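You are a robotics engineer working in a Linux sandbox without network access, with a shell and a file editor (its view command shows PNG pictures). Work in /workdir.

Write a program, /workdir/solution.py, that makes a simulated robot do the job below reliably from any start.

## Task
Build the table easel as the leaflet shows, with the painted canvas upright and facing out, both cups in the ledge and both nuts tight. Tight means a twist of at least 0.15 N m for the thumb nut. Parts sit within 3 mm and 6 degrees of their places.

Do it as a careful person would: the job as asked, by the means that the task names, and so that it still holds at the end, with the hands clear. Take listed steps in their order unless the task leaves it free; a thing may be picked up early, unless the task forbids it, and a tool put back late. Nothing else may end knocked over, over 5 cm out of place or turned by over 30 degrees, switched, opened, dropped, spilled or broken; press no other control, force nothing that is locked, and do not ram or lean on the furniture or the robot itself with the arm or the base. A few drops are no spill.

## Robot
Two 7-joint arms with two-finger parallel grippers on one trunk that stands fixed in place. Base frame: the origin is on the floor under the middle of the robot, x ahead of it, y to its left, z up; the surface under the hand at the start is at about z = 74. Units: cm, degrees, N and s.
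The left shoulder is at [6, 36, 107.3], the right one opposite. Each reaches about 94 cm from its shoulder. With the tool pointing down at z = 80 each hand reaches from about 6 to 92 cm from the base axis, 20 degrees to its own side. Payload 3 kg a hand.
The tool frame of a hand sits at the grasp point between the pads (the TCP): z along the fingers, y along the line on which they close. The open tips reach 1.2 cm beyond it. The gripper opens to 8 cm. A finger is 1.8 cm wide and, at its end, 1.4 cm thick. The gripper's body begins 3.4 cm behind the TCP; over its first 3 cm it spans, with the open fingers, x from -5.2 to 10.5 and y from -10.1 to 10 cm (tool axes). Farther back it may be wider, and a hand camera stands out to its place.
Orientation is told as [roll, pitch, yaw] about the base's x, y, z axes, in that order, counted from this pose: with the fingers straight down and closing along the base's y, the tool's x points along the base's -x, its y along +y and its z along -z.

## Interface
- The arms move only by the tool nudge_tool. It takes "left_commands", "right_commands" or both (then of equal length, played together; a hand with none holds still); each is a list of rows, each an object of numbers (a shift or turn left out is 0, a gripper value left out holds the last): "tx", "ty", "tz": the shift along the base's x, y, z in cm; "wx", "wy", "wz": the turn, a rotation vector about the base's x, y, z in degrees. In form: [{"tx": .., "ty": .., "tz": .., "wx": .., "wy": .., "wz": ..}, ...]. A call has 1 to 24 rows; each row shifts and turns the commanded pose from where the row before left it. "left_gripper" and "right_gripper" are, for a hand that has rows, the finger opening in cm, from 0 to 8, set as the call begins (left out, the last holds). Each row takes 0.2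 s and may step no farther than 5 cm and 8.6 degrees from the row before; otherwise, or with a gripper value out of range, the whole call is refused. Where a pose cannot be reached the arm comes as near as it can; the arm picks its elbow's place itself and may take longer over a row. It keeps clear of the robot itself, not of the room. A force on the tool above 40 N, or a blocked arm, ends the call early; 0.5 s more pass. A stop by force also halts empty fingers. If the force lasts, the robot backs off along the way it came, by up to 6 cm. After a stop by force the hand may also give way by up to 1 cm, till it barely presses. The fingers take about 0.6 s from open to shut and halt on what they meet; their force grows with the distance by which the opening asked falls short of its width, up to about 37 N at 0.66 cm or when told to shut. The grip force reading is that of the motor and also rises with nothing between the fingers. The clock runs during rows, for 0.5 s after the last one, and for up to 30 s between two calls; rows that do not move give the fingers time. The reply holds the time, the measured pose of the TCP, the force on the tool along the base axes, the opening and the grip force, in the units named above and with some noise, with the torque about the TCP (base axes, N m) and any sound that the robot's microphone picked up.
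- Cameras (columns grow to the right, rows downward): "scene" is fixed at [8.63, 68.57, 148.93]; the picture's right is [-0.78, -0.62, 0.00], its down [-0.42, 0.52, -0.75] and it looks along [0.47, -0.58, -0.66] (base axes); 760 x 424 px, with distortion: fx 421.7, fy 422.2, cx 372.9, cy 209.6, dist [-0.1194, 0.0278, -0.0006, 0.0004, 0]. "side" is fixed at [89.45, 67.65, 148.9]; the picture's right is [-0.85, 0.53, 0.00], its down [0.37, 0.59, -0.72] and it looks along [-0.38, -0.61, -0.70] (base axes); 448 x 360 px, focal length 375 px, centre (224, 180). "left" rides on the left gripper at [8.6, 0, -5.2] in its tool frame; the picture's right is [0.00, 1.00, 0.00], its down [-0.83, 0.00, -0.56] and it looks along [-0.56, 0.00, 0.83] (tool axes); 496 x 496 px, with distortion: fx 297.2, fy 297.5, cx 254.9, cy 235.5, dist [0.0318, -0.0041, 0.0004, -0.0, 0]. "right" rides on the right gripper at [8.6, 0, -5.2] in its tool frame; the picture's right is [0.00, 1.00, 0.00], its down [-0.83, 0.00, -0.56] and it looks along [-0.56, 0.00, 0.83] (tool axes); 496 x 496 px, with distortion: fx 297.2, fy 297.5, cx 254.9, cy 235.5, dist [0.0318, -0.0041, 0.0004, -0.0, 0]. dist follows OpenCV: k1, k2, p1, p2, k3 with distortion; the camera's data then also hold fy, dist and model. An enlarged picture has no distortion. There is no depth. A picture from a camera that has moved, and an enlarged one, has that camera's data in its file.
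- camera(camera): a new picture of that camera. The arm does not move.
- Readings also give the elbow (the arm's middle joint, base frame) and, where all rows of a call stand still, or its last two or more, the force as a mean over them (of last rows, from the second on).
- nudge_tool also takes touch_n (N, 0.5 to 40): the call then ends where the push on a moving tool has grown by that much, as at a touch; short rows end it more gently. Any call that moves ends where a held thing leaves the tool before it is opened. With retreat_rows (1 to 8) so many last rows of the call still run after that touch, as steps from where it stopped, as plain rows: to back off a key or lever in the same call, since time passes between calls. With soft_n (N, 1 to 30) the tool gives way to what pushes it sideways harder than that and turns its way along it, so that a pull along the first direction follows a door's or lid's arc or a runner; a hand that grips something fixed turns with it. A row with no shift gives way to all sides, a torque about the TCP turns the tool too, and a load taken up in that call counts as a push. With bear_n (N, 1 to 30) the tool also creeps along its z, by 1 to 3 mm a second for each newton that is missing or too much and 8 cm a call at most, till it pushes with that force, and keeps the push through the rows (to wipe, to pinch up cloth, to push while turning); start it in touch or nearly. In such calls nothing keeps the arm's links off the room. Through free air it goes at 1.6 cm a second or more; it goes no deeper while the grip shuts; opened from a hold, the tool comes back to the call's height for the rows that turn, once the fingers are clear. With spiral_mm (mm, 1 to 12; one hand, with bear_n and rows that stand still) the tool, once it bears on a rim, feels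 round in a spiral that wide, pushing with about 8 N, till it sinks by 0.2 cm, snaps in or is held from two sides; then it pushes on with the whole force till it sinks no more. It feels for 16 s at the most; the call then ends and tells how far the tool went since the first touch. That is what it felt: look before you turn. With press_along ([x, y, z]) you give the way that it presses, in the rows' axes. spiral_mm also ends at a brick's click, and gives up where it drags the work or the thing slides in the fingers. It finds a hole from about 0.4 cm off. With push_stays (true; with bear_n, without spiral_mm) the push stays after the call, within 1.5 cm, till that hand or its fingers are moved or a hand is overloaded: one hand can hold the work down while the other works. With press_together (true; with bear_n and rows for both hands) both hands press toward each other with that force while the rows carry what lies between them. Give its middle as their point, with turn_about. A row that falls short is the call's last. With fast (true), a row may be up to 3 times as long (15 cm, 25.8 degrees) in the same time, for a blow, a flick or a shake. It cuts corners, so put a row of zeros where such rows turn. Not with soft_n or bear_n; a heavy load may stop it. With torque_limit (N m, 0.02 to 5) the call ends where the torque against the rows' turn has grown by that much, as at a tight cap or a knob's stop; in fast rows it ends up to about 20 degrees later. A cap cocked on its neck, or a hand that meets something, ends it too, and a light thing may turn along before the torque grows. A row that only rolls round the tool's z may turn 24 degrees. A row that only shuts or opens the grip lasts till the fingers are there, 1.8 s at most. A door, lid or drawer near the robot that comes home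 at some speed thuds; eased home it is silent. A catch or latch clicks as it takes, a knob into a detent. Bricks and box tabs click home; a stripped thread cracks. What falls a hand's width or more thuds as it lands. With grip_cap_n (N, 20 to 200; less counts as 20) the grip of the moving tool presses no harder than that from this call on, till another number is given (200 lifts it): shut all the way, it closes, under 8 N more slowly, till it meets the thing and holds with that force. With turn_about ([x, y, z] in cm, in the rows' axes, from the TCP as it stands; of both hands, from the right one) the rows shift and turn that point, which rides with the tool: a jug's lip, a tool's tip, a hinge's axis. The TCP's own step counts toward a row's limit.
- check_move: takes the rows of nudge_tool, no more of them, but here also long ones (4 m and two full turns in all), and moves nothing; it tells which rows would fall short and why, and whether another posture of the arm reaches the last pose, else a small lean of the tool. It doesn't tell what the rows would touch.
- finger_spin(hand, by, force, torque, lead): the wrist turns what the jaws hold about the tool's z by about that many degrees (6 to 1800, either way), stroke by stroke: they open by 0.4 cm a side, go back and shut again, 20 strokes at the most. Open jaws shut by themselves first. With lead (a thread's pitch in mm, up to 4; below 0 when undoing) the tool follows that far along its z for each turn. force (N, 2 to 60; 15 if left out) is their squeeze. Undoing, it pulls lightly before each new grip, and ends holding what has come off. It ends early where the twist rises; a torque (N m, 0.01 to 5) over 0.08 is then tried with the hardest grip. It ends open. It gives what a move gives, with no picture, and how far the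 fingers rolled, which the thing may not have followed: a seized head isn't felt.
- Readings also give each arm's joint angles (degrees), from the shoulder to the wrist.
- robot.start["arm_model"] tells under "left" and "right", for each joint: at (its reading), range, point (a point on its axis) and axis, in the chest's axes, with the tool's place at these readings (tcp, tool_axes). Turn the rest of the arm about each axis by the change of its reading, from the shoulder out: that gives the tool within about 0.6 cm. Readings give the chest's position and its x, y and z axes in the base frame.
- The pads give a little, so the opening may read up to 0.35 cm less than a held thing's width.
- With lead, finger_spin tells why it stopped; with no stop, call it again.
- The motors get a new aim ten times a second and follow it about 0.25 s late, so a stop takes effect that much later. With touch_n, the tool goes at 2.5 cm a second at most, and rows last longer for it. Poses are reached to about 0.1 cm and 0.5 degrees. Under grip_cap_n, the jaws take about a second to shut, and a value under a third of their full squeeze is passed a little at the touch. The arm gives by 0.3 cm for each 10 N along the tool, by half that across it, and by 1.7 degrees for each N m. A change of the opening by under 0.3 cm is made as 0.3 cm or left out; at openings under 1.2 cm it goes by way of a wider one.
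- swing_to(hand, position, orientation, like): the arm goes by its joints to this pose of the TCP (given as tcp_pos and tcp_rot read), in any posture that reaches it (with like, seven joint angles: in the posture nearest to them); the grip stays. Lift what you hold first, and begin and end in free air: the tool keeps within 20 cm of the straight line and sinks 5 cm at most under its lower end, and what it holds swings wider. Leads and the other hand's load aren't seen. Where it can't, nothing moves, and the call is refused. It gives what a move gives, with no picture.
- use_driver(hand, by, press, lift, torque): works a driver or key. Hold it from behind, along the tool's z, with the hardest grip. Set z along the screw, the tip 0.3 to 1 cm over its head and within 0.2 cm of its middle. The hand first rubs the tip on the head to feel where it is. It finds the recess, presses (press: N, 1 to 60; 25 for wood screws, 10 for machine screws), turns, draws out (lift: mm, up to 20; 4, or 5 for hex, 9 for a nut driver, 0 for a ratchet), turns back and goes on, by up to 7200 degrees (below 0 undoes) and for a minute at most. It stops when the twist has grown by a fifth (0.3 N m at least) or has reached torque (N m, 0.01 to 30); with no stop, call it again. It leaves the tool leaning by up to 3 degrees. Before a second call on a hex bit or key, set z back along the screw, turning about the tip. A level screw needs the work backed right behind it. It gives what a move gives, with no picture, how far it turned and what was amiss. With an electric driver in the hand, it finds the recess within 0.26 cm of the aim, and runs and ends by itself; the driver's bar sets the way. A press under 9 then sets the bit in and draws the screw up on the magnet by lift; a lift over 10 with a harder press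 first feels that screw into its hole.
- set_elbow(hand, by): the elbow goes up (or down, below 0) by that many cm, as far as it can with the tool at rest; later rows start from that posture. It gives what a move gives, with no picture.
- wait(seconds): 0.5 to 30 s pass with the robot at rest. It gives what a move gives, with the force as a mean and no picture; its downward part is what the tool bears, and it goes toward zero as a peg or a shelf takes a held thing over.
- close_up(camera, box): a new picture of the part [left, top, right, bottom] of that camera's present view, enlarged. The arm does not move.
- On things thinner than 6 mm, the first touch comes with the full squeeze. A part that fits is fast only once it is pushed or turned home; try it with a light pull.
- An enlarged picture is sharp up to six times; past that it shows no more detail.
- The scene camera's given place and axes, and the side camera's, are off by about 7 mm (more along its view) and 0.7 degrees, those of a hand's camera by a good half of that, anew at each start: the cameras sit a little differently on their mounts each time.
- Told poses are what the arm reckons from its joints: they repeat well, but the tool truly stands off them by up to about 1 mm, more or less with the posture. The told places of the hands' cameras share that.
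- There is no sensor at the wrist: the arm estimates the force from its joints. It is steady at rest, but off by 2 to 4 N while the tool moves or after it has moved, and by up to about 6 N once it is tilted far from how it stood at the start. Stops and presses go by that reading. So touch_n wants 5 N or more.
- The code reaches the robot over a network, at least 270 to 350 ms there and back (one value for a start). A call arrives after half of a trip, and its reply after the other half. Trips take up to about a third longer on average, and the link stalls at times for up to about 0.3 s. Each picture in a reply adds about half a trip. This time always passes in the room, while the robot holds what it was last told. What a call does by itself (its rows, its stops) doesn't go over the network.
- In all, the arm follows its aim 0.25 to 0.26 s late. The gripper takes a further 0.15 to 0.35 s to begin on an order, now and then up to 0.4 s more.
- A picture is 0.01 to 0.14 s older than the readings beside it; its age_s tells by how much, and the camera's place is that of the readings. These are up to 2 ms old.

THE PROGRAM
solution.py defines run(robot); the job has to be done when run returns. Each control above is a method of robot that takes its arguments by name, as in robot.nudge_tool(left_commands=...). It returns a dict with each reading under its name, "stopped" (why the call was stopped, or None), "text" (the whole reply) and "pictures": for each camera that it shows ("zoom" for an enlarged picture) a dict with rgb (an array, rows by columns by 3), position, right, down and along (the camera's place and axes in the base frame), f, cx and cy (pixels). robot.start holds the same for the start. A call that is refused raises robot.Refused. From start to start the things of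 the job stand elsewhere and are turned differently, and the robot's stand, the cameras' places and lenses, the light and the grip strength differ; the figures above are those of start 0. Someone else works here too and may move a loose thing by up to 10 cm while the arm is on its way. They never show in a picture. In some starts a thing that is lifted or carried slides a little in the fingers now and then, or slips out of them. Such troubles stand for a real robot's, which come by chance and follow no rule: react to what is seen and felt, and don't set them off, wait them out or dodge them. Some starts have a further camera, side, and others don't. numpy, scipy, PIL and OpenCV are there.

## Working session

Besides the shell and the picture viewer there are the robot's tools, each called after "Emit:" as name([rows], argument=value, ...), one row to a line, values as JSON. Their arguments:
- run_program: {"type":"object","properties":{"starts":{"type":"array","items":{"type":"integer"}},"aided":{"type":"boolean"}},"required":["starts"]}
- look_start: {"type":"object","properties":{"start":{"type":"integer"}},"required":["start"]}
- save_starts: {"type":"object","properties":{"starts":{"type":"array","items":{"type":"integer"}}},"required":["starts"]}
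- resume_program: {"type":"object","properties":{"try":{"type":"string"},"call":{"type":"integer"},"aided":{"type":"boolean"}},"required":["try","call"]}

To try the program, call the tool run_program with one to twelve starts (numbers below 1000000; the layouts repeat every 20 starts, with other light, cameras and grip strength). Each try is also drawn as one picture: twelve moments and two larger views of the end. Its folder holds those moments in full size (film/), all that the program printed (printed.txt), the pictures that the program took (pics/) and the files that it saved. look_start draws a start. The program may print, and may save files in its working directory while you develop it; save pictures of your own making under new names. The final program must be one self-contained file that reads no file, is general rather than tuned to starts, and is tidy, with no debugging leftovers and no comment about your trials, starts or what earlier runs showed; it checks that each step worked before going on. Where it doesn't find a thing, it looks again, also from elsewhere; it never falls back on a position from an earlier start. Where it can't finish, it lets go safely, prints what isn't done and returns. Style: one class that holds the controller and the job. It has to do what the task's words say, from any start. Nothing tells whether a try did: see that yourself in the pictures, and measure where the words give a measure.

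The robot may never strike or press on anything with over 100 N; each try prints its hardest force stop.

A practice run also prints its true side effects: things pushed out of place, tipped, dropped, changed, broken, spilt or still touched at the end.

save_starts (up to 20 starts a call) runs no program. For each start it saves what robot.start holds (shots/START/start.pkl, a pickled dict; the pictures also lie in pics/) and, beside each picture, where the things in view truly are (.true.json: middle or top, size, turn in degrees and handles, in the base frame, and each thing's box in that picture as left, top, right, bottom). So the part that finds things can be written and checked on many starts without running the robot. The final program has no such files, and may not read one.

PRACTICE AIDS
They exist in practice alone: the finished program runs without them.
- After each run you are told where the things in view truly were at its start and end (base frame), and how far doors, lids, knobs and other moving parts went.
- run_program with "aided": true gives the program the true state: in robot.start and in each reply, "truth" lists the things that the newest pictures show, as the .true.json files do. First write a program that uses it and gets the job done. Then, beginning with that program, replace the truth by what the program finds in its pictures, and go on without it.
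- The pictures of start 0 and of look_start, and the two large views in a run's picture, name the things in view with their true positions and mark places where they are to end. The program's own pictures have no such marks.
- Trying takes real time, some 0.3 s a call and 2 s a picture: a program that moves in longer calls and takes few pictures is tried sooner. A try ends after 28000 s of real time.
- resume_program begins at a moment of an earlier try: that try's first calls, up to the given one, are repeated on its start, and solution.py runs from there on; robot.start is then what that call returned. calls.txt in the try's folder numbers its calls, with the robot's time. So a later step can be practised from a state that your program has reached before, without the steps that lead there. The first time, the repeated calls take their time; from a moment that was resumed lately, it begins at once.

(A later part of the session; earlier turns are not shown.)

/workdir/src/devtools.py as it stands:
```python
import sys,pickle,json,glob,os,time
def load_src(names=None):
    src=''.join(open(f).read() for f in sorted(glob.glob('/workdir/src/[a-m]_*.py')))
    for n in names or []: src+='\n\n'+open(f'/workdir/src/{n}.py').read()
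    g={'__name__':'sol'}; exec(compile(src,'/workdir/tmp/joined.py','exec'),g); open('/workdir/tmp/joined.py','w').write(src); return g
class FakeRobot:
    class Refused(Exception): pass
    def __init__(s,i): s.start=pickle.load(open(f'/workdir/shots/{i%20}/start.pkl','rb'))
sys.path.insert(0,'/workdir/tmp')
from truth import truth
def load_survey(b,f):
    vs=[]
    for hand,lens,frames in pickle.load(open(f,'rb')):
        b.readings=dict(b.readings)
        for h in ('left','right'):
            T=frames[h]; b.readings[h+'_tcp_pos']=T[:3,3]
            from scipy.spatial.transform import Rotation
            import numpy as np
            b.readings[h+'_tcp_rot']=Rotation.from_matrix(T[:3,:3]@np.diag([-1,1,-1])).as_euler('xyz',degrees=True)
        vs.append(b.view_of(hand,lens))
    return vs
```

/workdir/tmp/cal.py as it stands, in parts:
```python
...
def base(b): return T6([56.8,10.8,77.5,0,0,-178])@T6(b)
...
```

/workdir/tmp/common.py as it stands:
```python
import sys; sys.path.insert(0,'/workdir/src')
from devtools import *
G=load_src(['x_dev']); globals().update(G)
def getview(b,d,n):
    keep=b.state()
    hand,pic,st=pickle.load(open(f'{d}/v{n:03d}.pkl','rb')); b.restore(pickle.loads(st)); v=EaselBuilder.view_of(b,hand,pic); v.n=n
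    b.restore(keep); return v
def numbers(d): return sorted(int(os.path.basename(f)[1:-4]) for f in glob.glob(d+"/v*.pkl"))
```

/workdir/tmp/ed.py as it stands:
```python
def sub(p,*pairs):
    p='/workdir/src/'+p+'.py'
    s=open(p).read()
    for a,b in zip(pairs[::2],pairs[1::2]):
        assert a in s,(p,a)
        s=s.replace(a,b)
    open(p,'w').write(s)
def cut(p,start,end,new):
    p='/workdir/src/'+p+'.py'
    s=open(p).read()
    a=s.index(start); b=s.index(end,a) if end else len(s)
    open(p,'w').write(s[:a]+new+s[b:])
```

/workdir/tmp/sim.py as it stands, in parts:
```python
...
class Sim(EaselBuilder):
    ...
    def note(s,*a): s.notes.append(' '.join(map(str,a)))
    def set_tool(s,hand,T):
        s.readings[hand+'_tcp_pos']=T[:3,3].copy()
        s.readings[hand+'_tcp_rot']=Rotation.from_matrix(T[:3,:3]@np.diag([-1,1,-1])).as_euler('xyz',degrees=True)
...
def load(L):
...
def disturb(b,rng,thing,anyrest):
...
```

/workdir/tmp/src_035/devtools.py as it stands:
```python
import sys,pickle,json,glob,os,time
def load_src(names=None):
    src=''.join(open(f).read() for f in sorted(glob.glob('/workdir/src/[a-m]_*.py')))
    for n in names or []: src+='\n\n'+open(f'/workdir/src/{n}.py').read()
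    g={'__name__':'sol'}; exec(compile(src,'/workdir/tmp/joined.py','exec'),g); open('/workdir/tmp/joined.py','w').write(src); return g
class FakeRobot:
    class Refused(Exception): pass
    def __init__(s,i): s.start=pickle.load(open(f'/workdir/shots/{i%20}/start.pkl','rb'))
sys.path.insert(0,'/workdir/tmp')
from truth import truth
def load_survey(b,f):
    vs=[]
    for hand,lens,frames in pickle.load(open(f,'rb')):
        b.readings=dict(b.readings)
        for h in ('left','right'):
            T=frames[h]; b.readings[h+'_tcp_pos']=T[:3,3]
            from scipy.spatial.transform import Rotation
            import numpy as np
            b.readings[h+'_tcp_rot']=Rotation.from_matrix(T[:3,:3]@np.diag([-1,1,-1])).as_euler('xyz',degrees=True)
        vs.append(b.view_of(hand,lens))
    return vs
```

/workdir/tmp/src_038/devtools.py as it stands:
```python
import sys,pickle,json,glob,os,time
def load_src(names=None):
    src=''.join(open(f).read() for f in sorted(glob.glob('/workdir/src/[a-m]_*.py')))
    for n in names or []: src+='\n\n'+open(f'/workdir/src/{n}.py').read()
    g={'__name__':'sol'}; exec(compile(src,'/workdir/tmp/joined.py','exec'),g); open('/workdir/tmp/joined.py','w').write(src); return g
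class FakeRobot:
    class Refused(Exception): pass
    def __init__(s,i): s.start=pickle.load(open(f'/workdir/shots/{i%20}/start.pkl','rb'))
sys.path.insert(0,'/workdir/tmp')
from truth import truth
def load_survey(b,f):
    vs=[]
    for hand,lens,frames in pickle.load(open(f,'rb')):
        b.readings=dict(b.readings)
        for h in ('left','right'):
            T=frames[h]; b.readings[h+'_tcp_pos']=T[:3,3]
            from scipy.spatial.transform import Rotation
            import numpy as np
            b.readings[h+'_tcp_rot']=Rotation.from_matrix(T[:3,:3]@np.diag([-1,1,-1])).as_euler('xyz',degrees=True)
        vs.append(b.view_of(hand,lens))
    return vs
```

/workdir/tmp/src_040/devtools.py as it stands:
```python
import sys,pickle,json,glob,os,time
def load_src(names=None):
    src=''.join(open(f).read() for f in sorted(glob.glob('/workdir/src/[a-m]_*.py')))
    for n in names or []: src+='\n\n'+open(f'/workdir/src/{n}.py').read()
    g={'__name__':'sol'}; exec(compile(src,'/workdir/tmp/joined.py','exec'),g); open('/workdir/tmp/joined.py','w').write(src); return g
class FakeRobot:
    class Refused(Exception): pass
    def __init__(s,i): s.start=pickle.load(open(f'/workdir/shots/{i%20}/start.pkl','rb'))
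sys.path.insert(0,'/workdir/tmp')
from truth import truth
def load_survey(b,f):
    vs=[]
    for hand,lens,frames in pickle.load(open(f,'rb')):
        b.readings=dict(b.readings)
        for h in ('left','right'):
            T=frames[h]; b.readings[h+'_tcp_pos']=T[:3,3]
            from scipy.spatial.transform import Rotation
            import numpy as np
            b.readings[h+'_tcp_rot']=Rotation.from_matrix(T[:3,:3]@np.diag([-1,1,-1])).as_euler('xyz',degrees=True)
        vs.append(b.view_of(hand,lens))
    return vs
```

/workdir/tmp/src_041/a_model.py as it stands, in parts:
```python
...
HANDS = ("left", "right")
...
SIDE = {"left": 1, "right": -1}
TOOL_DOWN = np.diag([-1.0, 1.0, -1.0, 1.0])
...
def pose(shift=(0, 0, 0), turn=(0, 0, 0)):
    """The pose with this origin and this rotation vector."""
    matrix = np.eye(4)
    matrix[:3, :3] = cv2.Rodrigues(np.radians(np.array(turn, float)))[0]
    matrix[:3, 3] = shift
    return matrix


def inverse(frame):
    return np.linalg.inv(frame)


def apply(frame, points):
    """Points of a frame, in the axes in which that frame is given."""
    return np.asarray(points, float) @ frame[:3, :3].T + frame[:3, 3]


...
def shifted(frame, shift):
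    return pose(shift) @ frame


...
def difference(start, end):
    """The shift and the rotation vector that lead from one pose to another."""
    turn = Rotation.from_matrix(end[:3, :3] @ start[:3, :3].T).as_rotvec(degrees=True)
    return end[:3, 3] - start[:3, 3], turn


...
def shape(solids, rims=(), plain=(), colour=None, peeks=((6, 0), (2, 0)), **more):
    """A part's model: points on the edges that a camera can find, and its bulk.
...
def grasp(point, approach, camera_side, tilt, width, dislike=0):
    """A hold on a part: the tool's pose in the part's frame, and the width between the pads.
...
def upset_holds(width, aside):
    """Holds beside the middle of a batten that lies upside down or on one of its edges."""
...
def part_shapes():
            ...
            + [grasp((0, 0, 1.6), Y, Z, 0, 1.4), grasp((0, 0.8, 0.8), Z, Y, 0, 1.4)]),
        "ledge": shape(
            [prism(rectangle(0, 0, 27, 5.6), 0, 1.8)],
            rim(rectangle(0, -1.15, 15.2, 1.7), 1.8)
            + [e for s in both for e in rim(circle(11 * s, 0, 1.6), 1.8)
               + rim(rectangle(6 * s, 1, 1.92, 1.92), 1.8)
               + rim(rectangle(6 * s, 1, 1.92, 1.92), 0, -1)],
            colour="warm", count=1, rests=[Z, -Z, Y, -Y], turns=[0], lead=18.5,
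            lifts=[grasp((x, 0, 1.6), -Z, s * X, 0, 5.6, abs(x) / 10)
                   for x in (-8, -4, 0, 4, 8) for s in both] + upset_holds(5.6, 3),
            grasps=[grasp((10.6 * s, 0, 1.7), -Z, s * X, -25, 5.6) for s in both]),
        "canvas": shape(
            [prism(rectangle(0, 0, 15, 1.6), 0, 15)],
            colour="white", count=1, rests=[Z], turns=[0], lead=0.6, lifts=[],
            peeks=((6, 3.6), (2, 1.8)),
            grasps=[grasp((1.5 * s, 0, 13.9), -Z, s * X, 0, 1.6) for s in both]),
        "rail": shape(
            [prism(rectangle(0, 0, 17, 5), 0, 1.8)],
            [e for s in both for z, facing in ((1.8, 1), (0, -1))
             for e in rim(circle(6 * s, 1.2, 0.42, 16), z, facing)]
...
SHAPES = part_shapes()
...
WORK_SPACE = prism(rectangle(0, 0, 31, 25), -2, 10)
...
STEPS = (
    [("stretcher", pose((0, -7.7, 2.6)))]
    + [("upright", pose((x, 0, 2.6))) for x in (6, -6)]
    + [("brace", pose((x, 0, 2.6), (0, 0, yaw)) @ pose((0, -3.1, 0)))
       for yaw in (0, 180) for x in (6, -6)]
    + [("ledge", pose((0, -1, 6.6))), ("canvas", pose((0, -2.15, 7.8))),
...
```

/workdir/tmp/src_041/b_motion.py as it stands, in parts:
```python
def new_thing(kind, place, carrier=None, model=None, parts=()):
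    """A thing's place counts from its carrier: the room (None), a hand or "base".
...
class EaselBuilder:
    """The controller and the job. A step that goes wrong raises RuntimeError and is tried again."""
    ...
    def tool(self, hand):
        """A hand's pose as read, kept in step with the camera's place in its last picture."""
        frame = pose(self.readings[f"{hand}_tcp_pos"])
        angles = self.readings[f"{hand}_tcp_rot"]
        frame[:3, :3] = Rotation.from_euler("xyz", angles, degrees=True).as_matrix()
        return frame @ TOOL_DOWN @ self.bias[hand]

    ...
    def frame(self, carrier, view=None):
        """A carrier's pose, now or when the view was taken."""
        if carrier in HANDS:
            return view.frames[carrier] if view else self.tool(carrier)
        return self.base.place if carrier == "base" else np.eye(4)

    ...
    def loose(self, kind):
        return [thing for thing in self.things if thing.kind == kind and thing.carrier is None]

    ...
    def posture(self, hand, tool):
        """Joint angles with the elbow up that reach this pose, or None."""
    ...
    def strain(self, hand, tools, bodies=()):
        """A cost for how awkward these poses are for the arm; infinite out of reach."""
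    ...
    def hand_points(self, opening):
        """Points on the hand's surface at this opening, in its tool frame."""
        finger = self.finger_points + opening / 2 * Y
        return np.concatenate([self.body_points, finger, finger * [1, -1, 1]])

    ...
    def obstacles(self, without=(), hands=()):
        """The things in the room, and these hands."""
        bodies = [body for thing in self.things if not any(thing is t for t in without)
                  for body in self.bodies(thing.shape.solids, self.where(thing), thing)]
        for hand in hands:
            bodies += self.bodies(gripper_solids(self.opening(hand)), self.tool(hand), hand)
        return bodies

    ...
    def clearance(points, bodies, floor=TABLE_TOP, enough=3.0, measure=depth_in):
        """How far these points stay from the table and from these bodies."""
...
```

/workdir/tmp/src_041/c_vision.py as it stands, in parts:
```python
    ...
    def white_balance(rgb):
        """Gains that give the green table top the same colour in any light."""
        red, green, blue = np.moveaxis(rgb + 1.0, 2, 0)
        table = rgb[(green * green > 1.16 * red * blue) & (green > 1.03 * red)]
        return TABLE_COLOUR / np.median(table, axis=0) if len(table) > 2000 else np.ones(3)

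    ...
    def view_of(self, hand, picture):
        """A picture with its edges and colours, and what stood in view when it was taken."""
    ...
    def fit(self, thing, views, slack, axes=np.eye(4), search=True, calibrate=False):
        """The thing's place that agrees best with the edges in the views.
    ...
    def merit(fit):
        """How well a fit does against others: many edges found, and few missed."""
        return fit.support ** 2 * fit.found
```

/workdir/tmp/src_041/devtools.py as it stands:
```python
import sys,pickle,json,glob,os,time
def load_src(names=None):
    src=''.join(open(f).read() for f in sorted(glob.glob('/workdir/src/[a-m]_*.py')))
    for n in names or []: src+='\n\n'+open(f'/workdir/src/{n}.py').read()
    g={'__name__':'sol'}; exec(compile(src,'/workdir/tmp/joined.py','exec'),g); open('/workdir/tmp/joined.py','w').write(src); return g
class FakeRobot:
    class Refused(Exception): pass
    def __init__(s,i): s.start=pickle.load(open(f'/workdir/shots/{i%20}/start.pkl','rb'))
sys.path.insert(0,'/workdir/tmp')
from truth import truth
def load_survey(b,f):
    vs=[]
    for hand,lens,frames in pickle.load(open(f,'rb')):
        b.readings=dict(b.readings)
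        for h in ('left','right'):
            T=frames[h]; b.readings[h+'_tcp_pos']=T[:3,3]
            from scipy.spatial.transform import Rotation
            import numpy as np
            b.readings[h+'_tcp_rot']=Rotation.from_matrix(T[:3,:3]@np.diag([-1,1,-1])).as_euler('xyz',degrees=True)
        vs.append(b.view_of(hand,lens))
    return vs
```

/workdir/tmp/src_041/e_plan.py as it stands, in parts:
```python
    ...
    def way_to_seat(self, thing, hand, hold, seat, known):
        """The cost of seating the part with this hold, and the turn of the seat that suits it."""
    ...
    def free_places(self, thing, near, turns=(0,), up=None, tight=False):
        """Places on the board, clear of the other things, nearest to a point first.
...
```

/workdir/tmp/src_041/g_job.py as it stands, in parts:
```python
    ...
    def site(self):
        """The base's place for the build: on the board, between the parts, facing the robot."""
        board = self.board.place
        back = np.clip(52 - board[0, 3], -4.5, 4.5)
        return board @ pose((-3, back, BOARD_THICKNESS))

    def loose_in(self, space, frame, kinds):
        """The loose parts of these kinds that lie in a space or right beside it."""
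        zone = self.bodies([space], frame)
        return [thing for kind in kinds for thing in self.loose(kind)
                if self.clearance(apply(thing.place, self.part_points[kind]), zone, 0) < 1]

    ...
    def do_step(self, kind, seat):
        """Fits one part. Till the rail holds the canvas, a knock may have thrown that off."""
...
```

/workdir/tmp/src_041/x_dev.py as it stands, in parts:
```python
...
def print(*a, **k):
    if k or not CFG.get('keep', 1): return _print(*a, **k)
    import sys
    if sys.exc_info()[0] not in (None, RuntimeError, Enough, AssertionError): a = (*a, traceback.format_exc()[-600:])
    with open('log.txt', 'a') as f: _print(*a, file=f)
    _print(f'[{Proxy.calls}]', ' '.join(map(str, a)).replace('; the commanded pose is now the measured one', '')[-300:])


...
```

View /workdir/tmp/a.png

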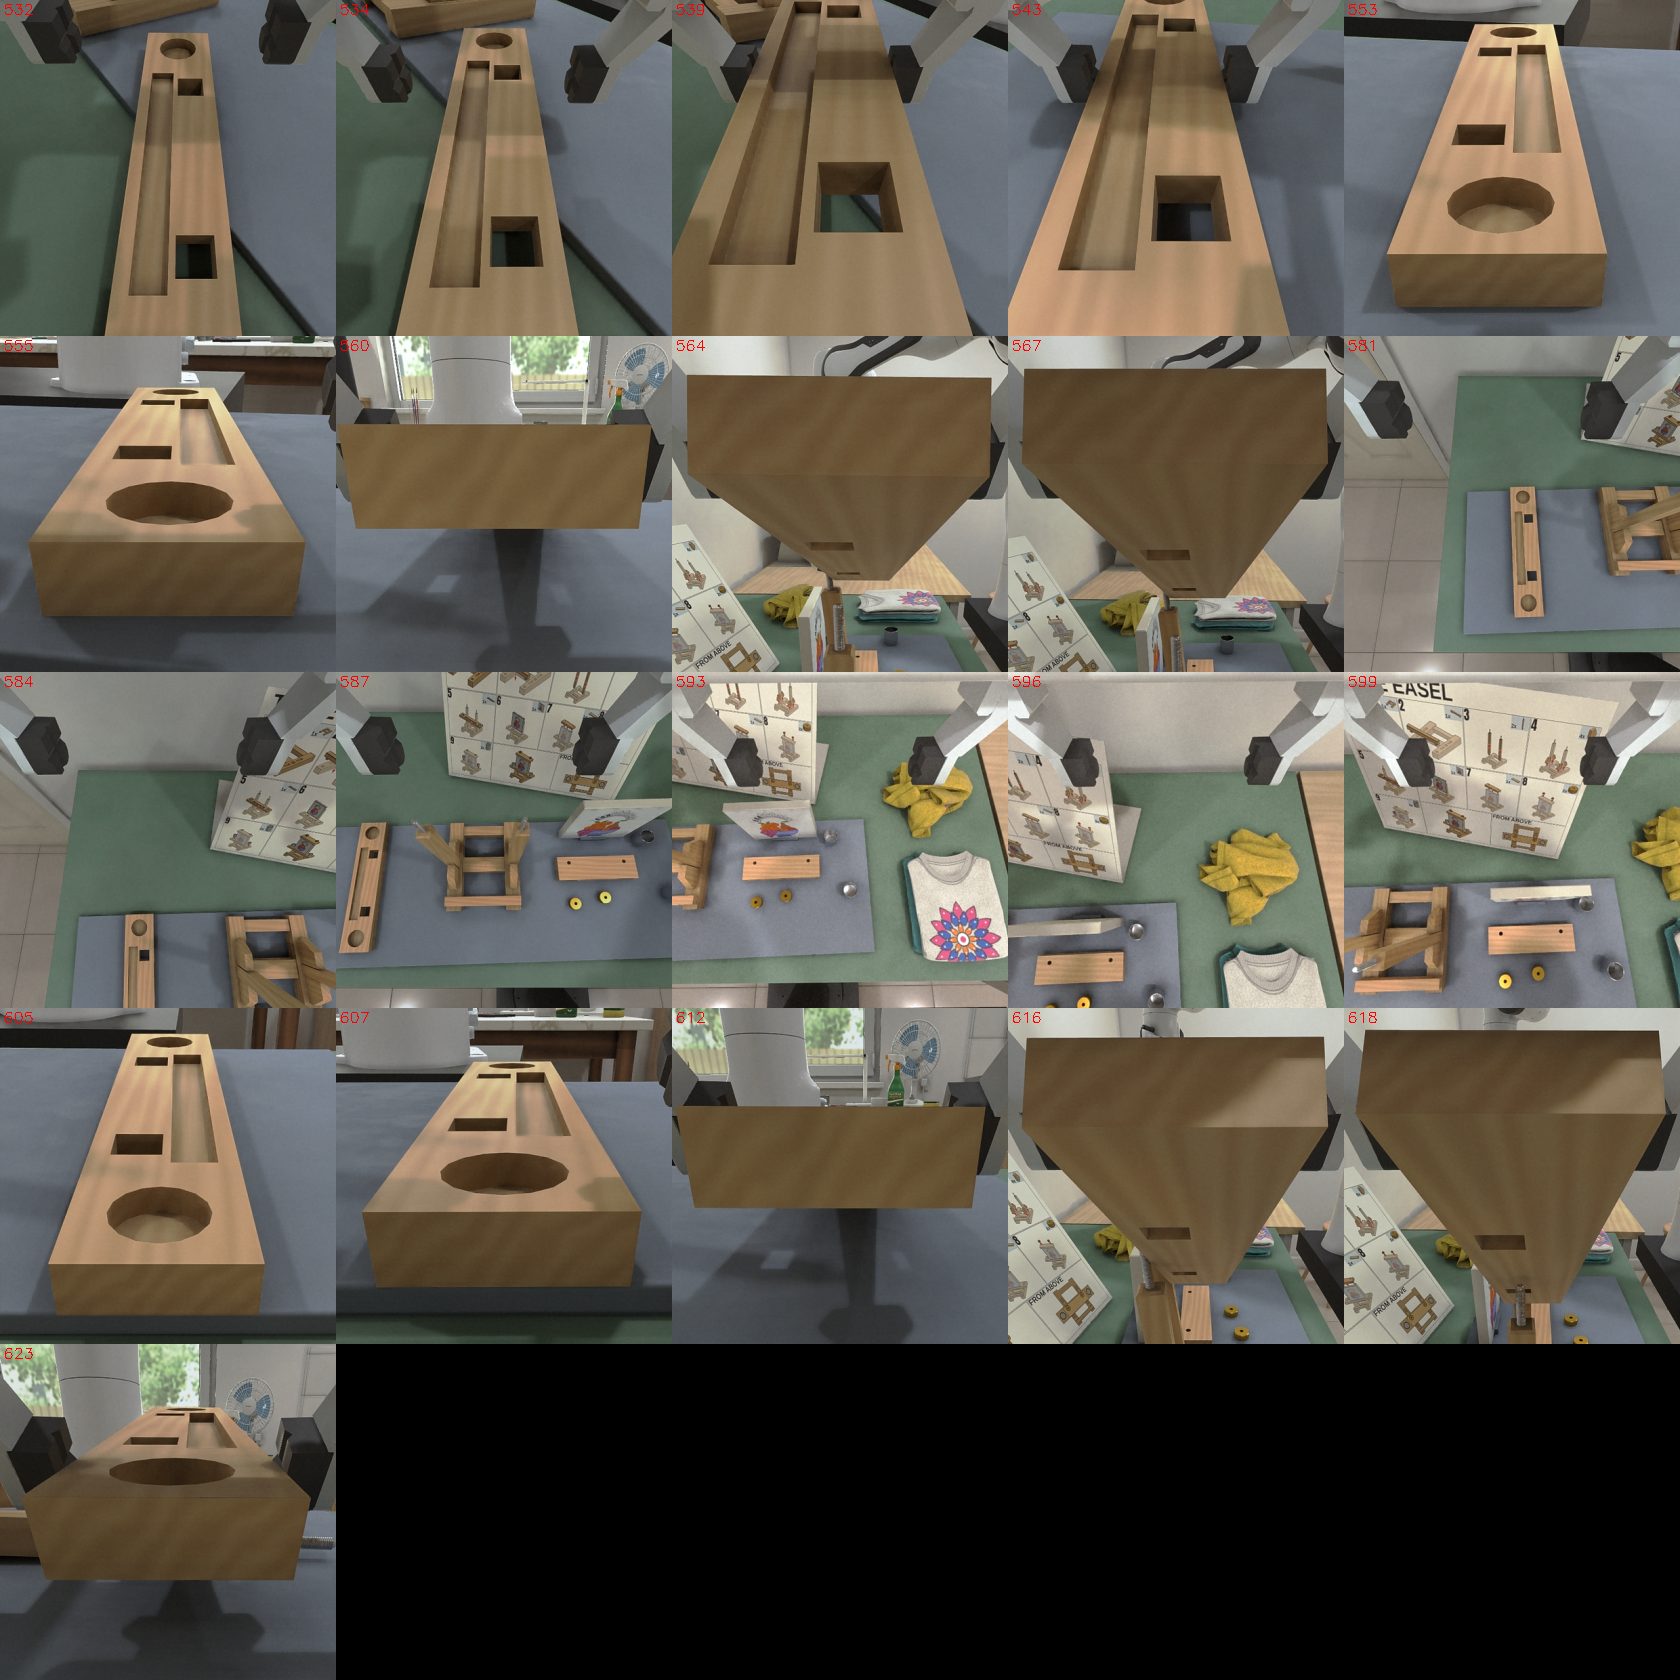

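```bash
cd /workdir; export OMP_NUM_THREADS=1; cat > tmp/droop.py <<'E'
from common import *
import json
from PIL import Image
def runpics(d):
    calls=[int(l.split()[0]) for l in open(d+'/calls.txt') if 'close_up' in l]
    files=sorted(glob.glob(d+'/pics/*_zoom.png'),key=lambda f:int(f.split('/')[-1].split('_')[0]))
    return dict(zip(calls,files))
def loadpic(f):
    p=json.load(open(f[:-3]+'json')); p['rgb']=np.array(Image.open(f).convert('RGB')); return p
def builder(d):
    class R: Refused=Exception
    R.start=pickle.load(open(f'/workdir/shots/{int(d.split("start")[1])%20}/start.pkl','rb'))
    b=EaselBuilder(R)
    for h in HANDS: b.gains[h]=b.white_balance(loadpic(f'{d}/pics/000_{h}.png')['rgb'])
    return b
if __name__=='__main__':
    d='/workdir/runs/041_start225'; P=runpics(d); b=builder(d); b.readings=dict(b.readings); b.readings['left_opening']=5.5
    for n in (560,564,567,612,616,618,623):
        v=b.view_of('left',loadpic(P[n])); res=[]
        for g in SHAPES['ledge'].grasps:
            for a in range(-6,31,4):
                for s in (1,-1):
                    t=new_thing('ledge',pose(turn=s*a*Y)@inverse(g.frame),'left')
                    r=b.fit(t,[v],[.3,.2,.3,.5,2,.5]); res.append((b.merit(r),r,g))
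        m,r,g=max(res,key=lambda x:x[0]); T=v.frames['left']
        sh,tu=difference(inverse(g.frame),r.place); W=T@r.place
        print(n,'sup %.2f n %d'%(r.support,r.found),'grip pt',apply(r.place,g.frame[:3,3]),'turn',tu,'tool',T[:3,3],'slope %.1f'%np.degrees(np.arcsin(W[2,0])),'low %.1f'%apply(W,SHAPES['ledge'].corners)[:,2].min())
E
cd tmp; python3 droop.py; cd ..; grep -h "fit ledge@" runs/040*/log.txt runs/039*/log.txt | cut -c1-140 | head -30
```

```text
[0] 560 sup 1.00 n 26 grip pt [ 0.14  0.62 -0.63] turn [-0.01  9.66  0.08] tool [52.18 51.5  80.53] slope 10.1 low 75.1
[0] 564 sup 0.98 n 64 grip pt [ 0.08  0.61 -0.41] turn [-0.38 29.01  0.31] tool [ 45.54  38.61 107.25] slope -19.6 low 97.8
[0] 567 sup 0.91 n 63 grip pt [ 0.08  0.62 -0.35] turn [ 0.04 33.24 -0.01] tool [ 45.57  38.65 109.3 ] slope -23.9 low 98.2
[0] 612 sup 0.98 n 26 grip pt [ 0.12  0.61 -0.58] turn [-0.01  7.31  0.16] tool [54.02 50.02 80.51] slope -7.5 low 76.1
[0] 616 sup 0.78 n 58 grip pt [ 0.02  0.62 -0.19] turn [ 0.17 36.46  0.12] tool [ 45.54  37.73 107.41] slope -35.1 low 92.3
[0] 618 sup 0.48 n 18 grip pt [-0.15  0.09 -0.52] turn [-0.01  2.71  0.01] tool [ 45.54  37.78 109.39] slope -1.4 low 107.6
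[0] 623 sup 0.96 n 85 grip pt [ 0.27  0.62 -0.37] turn [-0.12 -5.99  0.02] tool [52.58 50.02 79.5 ] slope 8.6 low 77.6
[468]   fit ledge@left v468 sup [0.17] n=7 d [-0.17  0.02  0.03] [ 0.2 -0.3 -0. ] sd [0.03 0.02 0.02]
[702]   fit ledge@left v702 sup [0.08] n=3 d [-0.04 -0.   -0.03] [ 0.  -0.2  0. ] sd [0.09 0.03 0.05]
[706]   fit ledge@left v706 sup [0.48] n=13 d [0.18 0.01 0.29] [ 0.   1.6 -0.1] sd [0.02 0.01 0.04]
[762]   fit ledge@left v762 sup [0.43] n=11 d [-0.24  0.   -0.35] [-0.  -1.8  0. ] sd [0.02 0.01 0.04]
[766]   fit ledge@left v766 sup [0.49] n=13 d [0.22 0.   0.3 ] [-0.   1.7  0. ] sd [0.02 0.01 0.04]
[793]   fit ledge@left v793 sup [0.42] n=11 d [-0.22  0.   -0.33] [-0.  -1.6  0. ] sd [0.02 0.01 0.05]
[796]   fit ledge@left v796 sup [0.46] n=12 d [0.19 0.01 0.28] [ 0.   1.4 -0. ] sd [0.01 0.01 0.04]
[627]   fit ledge@left v627 sup [0.28] n=11 d [-0.08  0.05 -0.04] [-0.  -0.2  0.1] sd [0.01 0.01 0.01]
[666]   fit ledge@left v666 sup [0.07] n=3 d [-0.   -0.02 -0.05] [-0.  -0.1 -0. ] sd [0.03 0.02 0.02]
[682]   fit ledge@left v682 sup [0.22] n=6 d [-0.16 -0.   -0.23] [ 0.  -1.2 -0. ] sd [0.03 0.01 0.07]
[686]   fit ledge@left v686 sup [0.44] n=16 d [-0.06  0.   -0.05] [ 0.4 -0.5 -0.2] sd [0.01 0.01 0.01]
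[690]   fit ledge@left v690 sup [0.33] n=13 d [0.24 0.01 0.45] [-0.   2.2 -0.1] sd [0.01 0.01 0.04]
[703]   fit ledge@left v703 sup [0.35] n=13 d [-0.24  0.   -0.32] [-0.1 -1.5  0.1] sd [0.01 0.01 0.01]
[705]   fit ledge@left v705 sup [0.37] n=14 d [ 0.09 -0.01  0.17] [0.1 0.8 0. ] sd [0.01 0.01 0.01]
[707]   fit ledge@left v707 sup [0.48] n=18 d [0.26 0.   0.49] [-0.1  2.7  0. ] sd [0.01 0.01 0.01]
[709]   fit ledge@left v709 sup [0.27] n=10 d [0.21 0.   0.34] [ 0.1  1.7 -0. ] sd [0.01 0.01 0.01]
[711]   fit ledge@left v711 sup [0.38] n=10 d [ 0.28 -0.    0.47] [-0.1  2.2  0. ] sd [0.02 0.01 0.05]
[593]   fit ledge@left v593 sup [0.4] n=22 d [-0.02  0.05  0.01] [-0.1  0.2  0.1] sd [0.01 0.01 0.01]
[626]   fit ledge@None v626 sup [0.36] n=77 d [0.09 0.11 0.26] [0.5 0.5 0. ] sd [0.01 0.01 0.02]
[653]   fit ledge@left v653 sup [0.43] n=23 d [0.02 0.04 0.15] [0.  0.4 0.1] sd [0.01 0.01 0.01]
[657]   fit ledge@left v657 sup [0.33] n=13 d [ 0.13 -0.01  0.22] [-0.1  1.2  0.1] sd [0.01 0.01 0.02]
[570]   fit ledge@left v570 sup [0.49] n=21 d [ 0.01  0.01 -0.01] [-0.1  0.1  0.1] sd [0.01 0.01 0.01]
[606]   fit ledge@left v606 sup [0.33] n=14 d [-0.04 -0.03 -0.02] [ 0.3  0.  -0.2] sd [0.01 0.01 0.01]
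[609]   fit ledge@left v609 sup [0.38] n=10 d [0.31 0.   0.54] [-0.1  2.6  0. ] sd [0.02 0.01 0.05]
[732]   fit ledge@left v732 sup [0.23] n=13 d [ 0.14 -0.01  0.19] [ 0.1  1.1 -0. ] sd [0.06 0.03 0.04]
[627]   fit ledge@right v627 sup [0.29] n=12 d [-0.    0.02 -0.03] [ 0.  -0.1  0.1] sd [0.01 0.01 0.01]
[631]   fit ledge@right v631 sup [0.23] n=6 d [ 0.26 -0.    0.37] [ 0.   1.9 -0. ] sd [0.03 0.01 0.07]
[634]   fit ledge@right v634 sup [0.48] n=13 d [0.5 0.  0.6] [-0.1  3.3  0.1] sd [0.02 0.01 0.05]
[644]   fit ledge@right v644 sup [0.17] n=7 d [-0.01  0.    0.04] [ 0.1 -0.  -0.1] sd [0.01 0.01 0.02]
[646]   fit ledge@right v646 sup [0.47] n=12 d [-0.39 -0.   -0.54] [ 0.  -2.8 -0. ] sd [0.01 0.01 0.04]
```

```bash
cd /workdir; export OMP_NUM_THREADS=1; cat > tmp/droop2.py <<'E'
from common import *
for d in sorted(glob.glob('/workdir/runs/0[34]*')):
    ns=numbers(d)
    if not ns or not os.path.exists(d+'/state_7.pkl'): continue
    a=pickle.load(open(d+'/state_7.pkl','rb'))[0]['n']
    z=pickle.load(open(d+'/state_8.pkl','rb'))[0]['n'] if os.path.exists(d+'/state_8.pkl') else 9999
    out=[];F=[]
    for n in ns:
        if a<n<=z:
            st=pickle.loads(pickle.load(open(f'{d}/v{n:03d}.pkl','rb'))[2])
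            for t in st['things']:
                if t['kind']=='ledge' and t['carrier'] in HANDS:
                    g=inverse(t['place'])
                    if abs(g[0,3])>9:
                        h=SHAPES['ledge'].grasps[int(g[0,3]>0)]
                        out.append('%.1f'%difference(inverse(h.frame),t['place'])[1][1]); F.append(st['readings'][t['carrier']+'_finger_force']); H=t['carrier']
    print(d[-12:],H,'F %.1f'%np.median(F) if F else '',' '.join(out),file=sys.stdout)
E
cd tmp; python3 droop2.py
```

```text
035_start140 right F 43.9 -0.0 -0.0 0.0 0.0 0.0 0.0 0.0 0.1 0.1 0.1 0.1 0.1 0.2 0.2
035_start142 left F 26.8 -0.1 -0.1 0.1 0.1 0.1 0.1 0.1 0.1 0.1 0.1 0.1 0.1 0.1 0.2
035_start152 left F 41.1 0.3 0.6 0.8 0.8 0.8 0.8 0.8 0.9 0.9 1.0 1.0 1.0 1.0 1.0
035_start154 right F 32.2 0.1 3.6 3.6 3.6 3.6 3.6 3.6 3.6 3.2 3.2 3.2 3.2 3.2 3.2
035_start155 left F 24.1 -0.2 -0.1 3.6 3.6 3.6 3.6 3.6 3.6 3.6 2.4 2.5 2.5 2.5 2.5
035_start156 left F 23.9 0.2 6.3 2.9 2.9 6.9 6.9 6.9 7.1 -0.4 -0.4 -1.3 -1.3 3.0 6.3 8.9 9.2 9.0
035_start157 left F 30.0 0.1 0.3 1.5 1.5 1.5 1.5 1.5 1.5 1.5 1.9 1.9 1.9 1.9 1.9
035_start158 left F 32.0 0.0 0.5 1.3 1.3 1.4 1.4 1.4 1.5 1.4 1.6 1.6 1.9 1.8 1.8
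035_start159 left F 41.0 0.2 0.3 0.9 0.9 1.0 1.0 1.0 1.0 1.0 1.0 1.0 1.0 1.0 1.0
037_start160 right F 43.0 -0.0 -0.1 -0.0 -0.0 -0.0 -0.0 -0.0 0.0 0.0 0.1 0.3 0.4 0.4 0.4
037_start163 left F 38.0 0.3 0.6 1.0 1.0 1.0 1.0 1.0 1.1 1.1 1.2 1.3 1.5 1.5 1.5
037_start164 left F 32.9 0.2 -0.1 0.0 0.5 0.5 0.5 0.5 0.5 0.5 0.6 0.6 0.6 0.6 0.6 0.6
037_start166 left F 22.9 0.2 0.1 2.3 2.3
037_start167 right F 23.1 -0.1 5.3 27.1 27.1 42.1 42.1 42.1 40.0 37.4 37.4 37.4 -0.2 4.7 9.2 9.2 12.4 12.4 12.4 7.1 4.7 -10.0 -10.0 -5.3 -1.8 2.2 7.0 7.3
037_start168 left F 27.1 0.3 0.1 0.1 0.1 0.1 0.2 0.2 0.2 0.2 0.2 0.2 0.2 0.3 0.3 0.3
037_start169 left F 29.0 0.1 0.1 0.1 0.2 0.2 0.2 0.2 0.2 0.2 0.2 0.2 0.3 0.3 0.3 0.3
037_start170 left F 36.0 -0.0 0.1 5.2 5.2 5.1 5.1 5.1 4.9 5.0 5.0 5.0 5.0 5.1 5.2 5.2 4.9
037_start171 left F 29.9 0.1
039_start182 left F 29.0 0.1 5.6 7.9 7.9 8.6 8.6 8.6 9.4 9.8 10.2 10.5 10.6 10.6 10.1 9.9 9.3 10.4 10.4 10.7 10.7 10.7 10.8 10.9 10.9 10.7 10.6 10.9 10.7 9.7 8.1 9.7 9.7 10.0 10.0 10.0 10.2 10.3 10.1 10.1 9.9 10.0 9.4 8.6 7.0 -0.1 1.5 2.1 2.1 2.4 2.4 2.4 2.6 2.9 2.9 3.0 3.0 3.0
039_start183 left F 21.1 -0.2 0.4 3.8 8.5 8.5 10.1 10.1 10.1 10.3 3.8 2.4 -0.4 3.9 3.9 4.1 4.1 4.1 4.1 -2.6 -0.2 2.8 3.9 7.0 7.5
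039_start184 left F 29.2 -0.0 -0.1 0.0 0.0 0.0 0.0 0.0 0.1 0.1 0.1 0.1 0.1 0.1
039_start185 left F 24.9 -0.5 0.0 1.7 4.9 4.9 5.2 5.2 5.2 5.4 5.6 5.7 5.7 5.8 5.8
039_start188 left F 28.0 0.3 3.2 3.6 3.6 3.6 3.6 3.6 3.5 3.4 3.6 3.9 3.8 3.7
039_start189 left F 34.9 -0.1 0.0 -0.0 -0.0 -0.0 -0.0 -0.0 0.4 0.5 0.5 0.5 0.5 0.5
039_start191 left F 25.0 -0.2 1.0 6.2 6.2 7.8 7.8 7.8 8.4 8.6 8.7 8.8 8.9 9.0
039_start192 left F 40.0 0.3 -0.1 0.0 -0.1 -0.1 -0.1 -0.1 -0.1 -0.1 -0.0 -0.0 -0.0 -0.0 -0.0 -0.0
039_start193 left F 27.0 -0.2 2.7 3.3 3.3 3.3 3.3 3.3 3.3 3.7 3.8 3.8 3.8 3.8
039_start194 right F 38.0 0.0 0.0 0.1 0.1 0.1 0.1 0.1 0.1 -1.4 -1.4 -1.4 -1.4 -1.4 -1.4
039_start195 right F 21.9 -0.1 3.7 11.3 11.3 17.0 17.0 17.0 17.9 11.8 8.9 5.6 12.9 12.9 19.2 19.2 19.2 20.1 13.9 17.1 21.0 25.3 27.9 27.9
040_start203 left F 40.9 0.1 -0.1 0.1 0.1 0.1 0.1 0.1 0.1 0.1 0.1 0.1 0.1 0.1
040_start204 left F 28.0 0.2 0.3 0.4 0.4 0.4 0.4 0.4 0.5 0.5 0.5 0.5 0.5 0.5
040_start205 left F 39.1 0.1 0.1 0.1 0.1 0.1 0.1 0.1 0.2 0.2 0.2 0.2 0.2 0.2
040_start206 left F 29.0 0.0 0.0 1.2 1.2 1.2 1.2 1.2 1.3 1.2 1.3 1.3 1.3 1.3
040_start207 left F 22.8 -0.4 5.1 4.8 4.8 4.9 4.9 4.9 4.9 4.9 4.9 4.9 4.9 4.9
040_start208 left F 34.9 -0.1 -0.1 -0.1 -0.1 -0.1 -0.1 -0.1 -0.0 -0.0 -0.0 0.0 0.0 0.0
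040_start209 left F 32.9 -0.1 -0.0 0.8 0.8 0.8 0.8 0.8 0.8 0.8 0.8 0.8 0.9 0.9
040_start210 left F 41.0 0.1 0.2 0.5 0.5 0.5 0.5 0.5 0.6 0.6 0.7 0.7 0.7 0.7
040_start211 left F 24.1 -0.3 -0.3 0.3 0.3 0.3 0.3 0.3 0.4 0.4 0.4 0.4 0.4 0.4
040_start212 left F 42.1 0.0 0.8 1.0 1.0 1.1 1.1 1.1 1.1 1.1 1.1 1.2 1.2 1.2
040_start213 left F 42.0 0.1 0.2 0.2 0.2 0.2 0.2 0.2 0.3 0.3 0.3 0.3 0.3 0.3
040_start214 right F 43.3 -0.5 -0.4 -0.3 -0.3 -0.3 -0.3 -0.3 -0.2 -0.3 -0.3 -0.3 -0.3 -0.3
```

```bash
cd /workdir/tmp; export OMP_NUM_THREADS=1; cat > e.py <<'E'
from ed import *
sub('a_model','''            lifts=[grasp((x, 0, 1.6), -Z, s * X, 0, 5.6, abs(x) / 10)
                   for x in (-8, -4, 0, 4, 8) for s in both] + upset_holds(5.6, 3),
            grasps=[grasp((10.6 * s, 0, 1.7), -Z, s * X, -25, 5.6) for s in both]),
''','''            lifts=[grasp((x, 0, 1.5), -Z, s * X, tilt, 5.6, abs(x) / 5 + abs(tilt) / 100)
                   for x in (-6, -3, 0, 3, 6) for s in both for tilt in (0, 20, -20)]
            + upset_holds(5.6, 3),
            grasps=[grasp((7.9 * s, 0, 1.15), -Z, s * X, -46, 5.6) for s in both]),
''')
E
python3 e.py; cat > simk.py <<'E'
# simk.py step seed layouts : planner test of one step, earlier ones taken as done
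from sim import *
def upto(L,k):
    b=load(L); b.base.place=b.site()
    for t in b.loose_in(WORK_SPACE,b.site(),('cup','nut')): t.place=next(b.free_places(t,t.place[:3,3]))
    for kind,seat in STEPS[:k]:
        t=b.loose(kind)[0]; t.carrier='base'; t.place=t.seat=seat
    for h in HANDS: b.set_tool(h,pose((58,58*SIDE[h],112),20*SIDE[h]*Z)@TOOL_DOWN); b.readings[h+'_joint angles']=b.posture(h,b.tool(h))
    return b
if __name__=='__main__':
    k,seed=int(sys.argv[1]),int(sys.argv[2]); kind,seat=STEPS[k]
    for L in map(int,sys.argv[3:]):
        b=upto(L,k); rng=np.random.default_rng(seed*100+L); t0=time.process_time()
        if seed: disturb(b,rng,b.loose(kind)[0],seed%2)
        th=b.loose(kind)[0]; at=apply(th.place,th.shape.middle).round(), th.place[2,:3].round()
        costs=[[round(b.way_to_seat(th,h,g,seat,{})[0],2) for g in th.shape.grasps] for h in HANDS]
        try: b.do_step(kind,seat)
        except RuntimeError as e: b.note('!!',e)
        print(L,*at,np.array(costs).ravel(),'%.0fs'%(time.process_time()-t0),' '.join(b.notes),file=sys.stdout,flush=True)
E
time python3 simk.py 7 0 $(seq 0 19)
```

```text
0 [59. 38. 76.] [ 0. -0.  1.] [2.36  inf  inf 2.17] 2s L:led Rh:led
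1 [68. 34. 76.] [0. 0. 1.] [2.16  inf  inf 2.06] 2s L:led Rh:led
2 [71. 44. 76.] [-0. -0.  1.] [1.87  inf  inf 1.75] 4s L:led Rh:led
3 [54. 33. 76.] [-0. -0.  1.] [2.31  inf  inf  inf] 24s L:led down R:led Lh:led
4 [71. 43. 76.] [ 0. -0.  1.] [2.26  inf  inf 1.97] 4s L:led Rh:led
5 [57. 51. 76.] [-0.  0.  1.] [2.39  inf  inf  inf] 212s R:nut down L:led down L:led down L:led down !! there is no way to take the ledge
6 [61. 34. 76.] [-0. -0.  1.] [2.14  inf  inf  inf] 163s L:led down L:led down L:led down L:led down !! there is no way to take the ledge
7 [70. 46. 76.] [-0.  0.  1.] [2.18  inf  inf 1.84] 2s L:led Rh:led
8 [65. 38. 76.] [-0. -0.  1.] [2.11  inf  inf 2.02] 2s L:led Rh:led
Still running in the background as job /tmp/bash_jobs.1000/98ea9305ed19 (pid 13672).
```

```bash
kill -- -$(cat /tmp/bash_jobs.1000/98ea9305ed19/pid); cd /workdir/tmp; export OMP_NUM_THREADS=1; cat > q.py <<'E'
from simk import *
kind,seat=STEPS[7]
for L in range(20):
    b=upto(L,7); th=b.loose(kind)[0]; out=[]
    for h,g in zip(HANDS,(th.shape.grasps[0],th.shape.grasps[1])):
        tool=b.base.place@seat@g.frame; pts=b.hand_points(6.6); bodies=b.obstacles([th])
        swept=np.concatenate([apply(tool,pts-back*Z) for back in (0,2,5,8)]+[apply(tool,pts)+up*Z for up in np.arange(2,22.5,2)])
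        r={}
        for body in bodies:
            c=b.clearance(swept,[body],0)
            if c<1.5: r[body.owner.kind]=round(float(min(c,r.get(body.owner.kind,9))),2)
        tools=[tool,tool@pose(-8*Z),shifted(tool,22.5*Z)]
        out+=[h,r,[round(float(b.strain(h,[t],bodies)),1) for t in tools]]
    print(L,b.base.place[:2,3].round(),'canvas',apply(inverse(b.base.place),b.loose('canvas')[0].place[:3,3]).round()[:2],*out,file=sys.stdout)
E
python3 q.py
```

```text
0 [52. 10.] canvas [25. 12.] left {'upright': 0.55, 'brace': 0.34} [1.2, 1.0, 0.9] right {'upright': 0.55, 'brace': 0.34} [1.0, 0.7, 0.3]
1 [55. 10.] canvas [25. 16.] left {'upright': 0.55, 'brace': 0.34} [1.0, 0.8, 0.6] right {'upright': 0.55, 'brace': 0.34, 'cup': 1.05} [0.9, 0.7, 0.3]
2 [58. 20.] canvas [25. 16.] left {'upright': 0.55, 'brace': 0.34} [0.7, 0.4, 0.3] right {'upright': 0.55, 'brace': 0.34} [0.6, 0.5, 0.2]
3 [51. 10.] canvas [25.  7.] left {'upright': 0.55, 'brace': 0.34} [1.1, 0.9, 0.8] right {'canvas': -0.43, 'upright': 0.55, 'brace': 0.34} [1.3, 0.8, 0.4]
4 [52. 18.] canvas [25. 16.] left {'upright': 0.55, 'brace': 0.34} [1.1, 0.8, 0.8] right {'upright': 0.55, 'brace': 0.34} [0.8, 0.7, 0.2]
5 [47. 25.] canvas [25.  7.] left {'upright': 0.55, 'brace': 0.34} [1.2, 1.0, 1.1] right {'canvas': -0.29, 'upright': 0.55, 'brace': 0.34} [0.9, 0.8, 0.2]
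6 [52.  9.] canvas [25. 10.] left {'upright': 0.55, 'brace': 0.34} [1.0, 0.7, 0.6] right {'canvas': -0.26, 'upright': 0.55, 'brace': 0.34} [1.2, 0.9, 0.4]
7 [53. 20.] canvas [25. 16.] left {'upright': 0.55, 'brace': 0.34} [1.0, 0.8, 0.7] right {'upright': 0.55, 'brace': 0.34} [0.7, 0.6, 0.2]
8 [53. 16.] canvas [25. 16.] left {'upright': 0.55, 'brace': 0.34} [0.9, 0.7, 0.6] right {'upright': 0.55, 'brace': 0.34, 'cup': 0.98} [0.8, 0.7, 0.2]
9 [52. 25.] canvas [25. 10.] left {'upright': 0.55, 'brace': 0.34} [0.9, 0.7, 0.7] right {'canvas': -0.24, 'upright': 0.55, 'brace': 0.34} [0.6, 0.6, 0.2]
10 [53. 15.] canvas [25. 16.] left {'upright': 0.55, 'brace': 0.34} [1.0, 0.8, 0.7] right {'upright': 0.55, 'brace': 0.34} [0.8, 0.7, 0.2]
11 [52. 25.] canvas [25.  7.] left {'brace': 0.34, 'upright': 0.55} [1.0, 0.7, 0.7] right {'canvas': -0.4, 'upright': 0.55, 'brace': 0.34} [0.8, 0.7, 0.2]
12 [52. 21.] canvas [25.  8.] left {'upright': 0.55, 'brace': 0.34} [1.0, 0.8, 0.8] right {'canvas': -0.31, 'upright': 0.55, 'brace': 0.34} [0.7, 0.7, 0.2]
13 [55. 25.] canvas [25. 16.] left {'upright': 0.55, 'brace': 0.34} [0.8, 0.5, 0.5] right {'upright': 0.55, 'brace': 0.34} [0.6, 0.5, 0.2]
14 [48. 15.] canvas [25.  7.] left {'upright': 0.55, 'brace': 0.34} [1.3, 1.0, 1.1] right {'canvas': -0.37, 'upright': 0.55, 'brace': 0.34} [1.4, 0.9, 0.4]
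15 [53.  9.] canvas [25. 16.] left {'upright': 0.55, 'brace': 0.34} [1.1, 0.9, 0.7] right {'upright': 0.55, 'brace': 0.34} [0.9, 0.7, 0.3]
16 [52. 22.] canvas [24. 11.] left {'upright': 0.55, 'brace': 0.34} [1.1, 0.9, 0.9] right {'canvas': 0.7, 'upright': 0.55, 'brace': 0.34} [0.6, 0.6, 0.2]
17 [52. 15.] canvas [25.  7.] left {'upright': 0.55, 'brace': 0.34} [1.1, 0.8, 0.8] right {'canvas': -0.38, 'upright': 0.55, 'brace': 0.34} [1.1, 0.8, 0.3]
18 [52. 26.] canvas [25.  7.] left {'upright': 0.55, 'brace': 0.34} [0.9, 0.6, 0.6] right {'canvas': -0.26, 'upright': 0.55, 'brace': 0.34} [0.7, 0.6, 0.2]
19 [49. 25.] canvas [25.  7.] left {'upright': 0.55, 'brace': 0.34} [1.2, 0.9, 1.0] right {'canvas': -0.32, 'upright': 0.55, 'brace': 0.34} [0.8, 0.8, 0.2]
```

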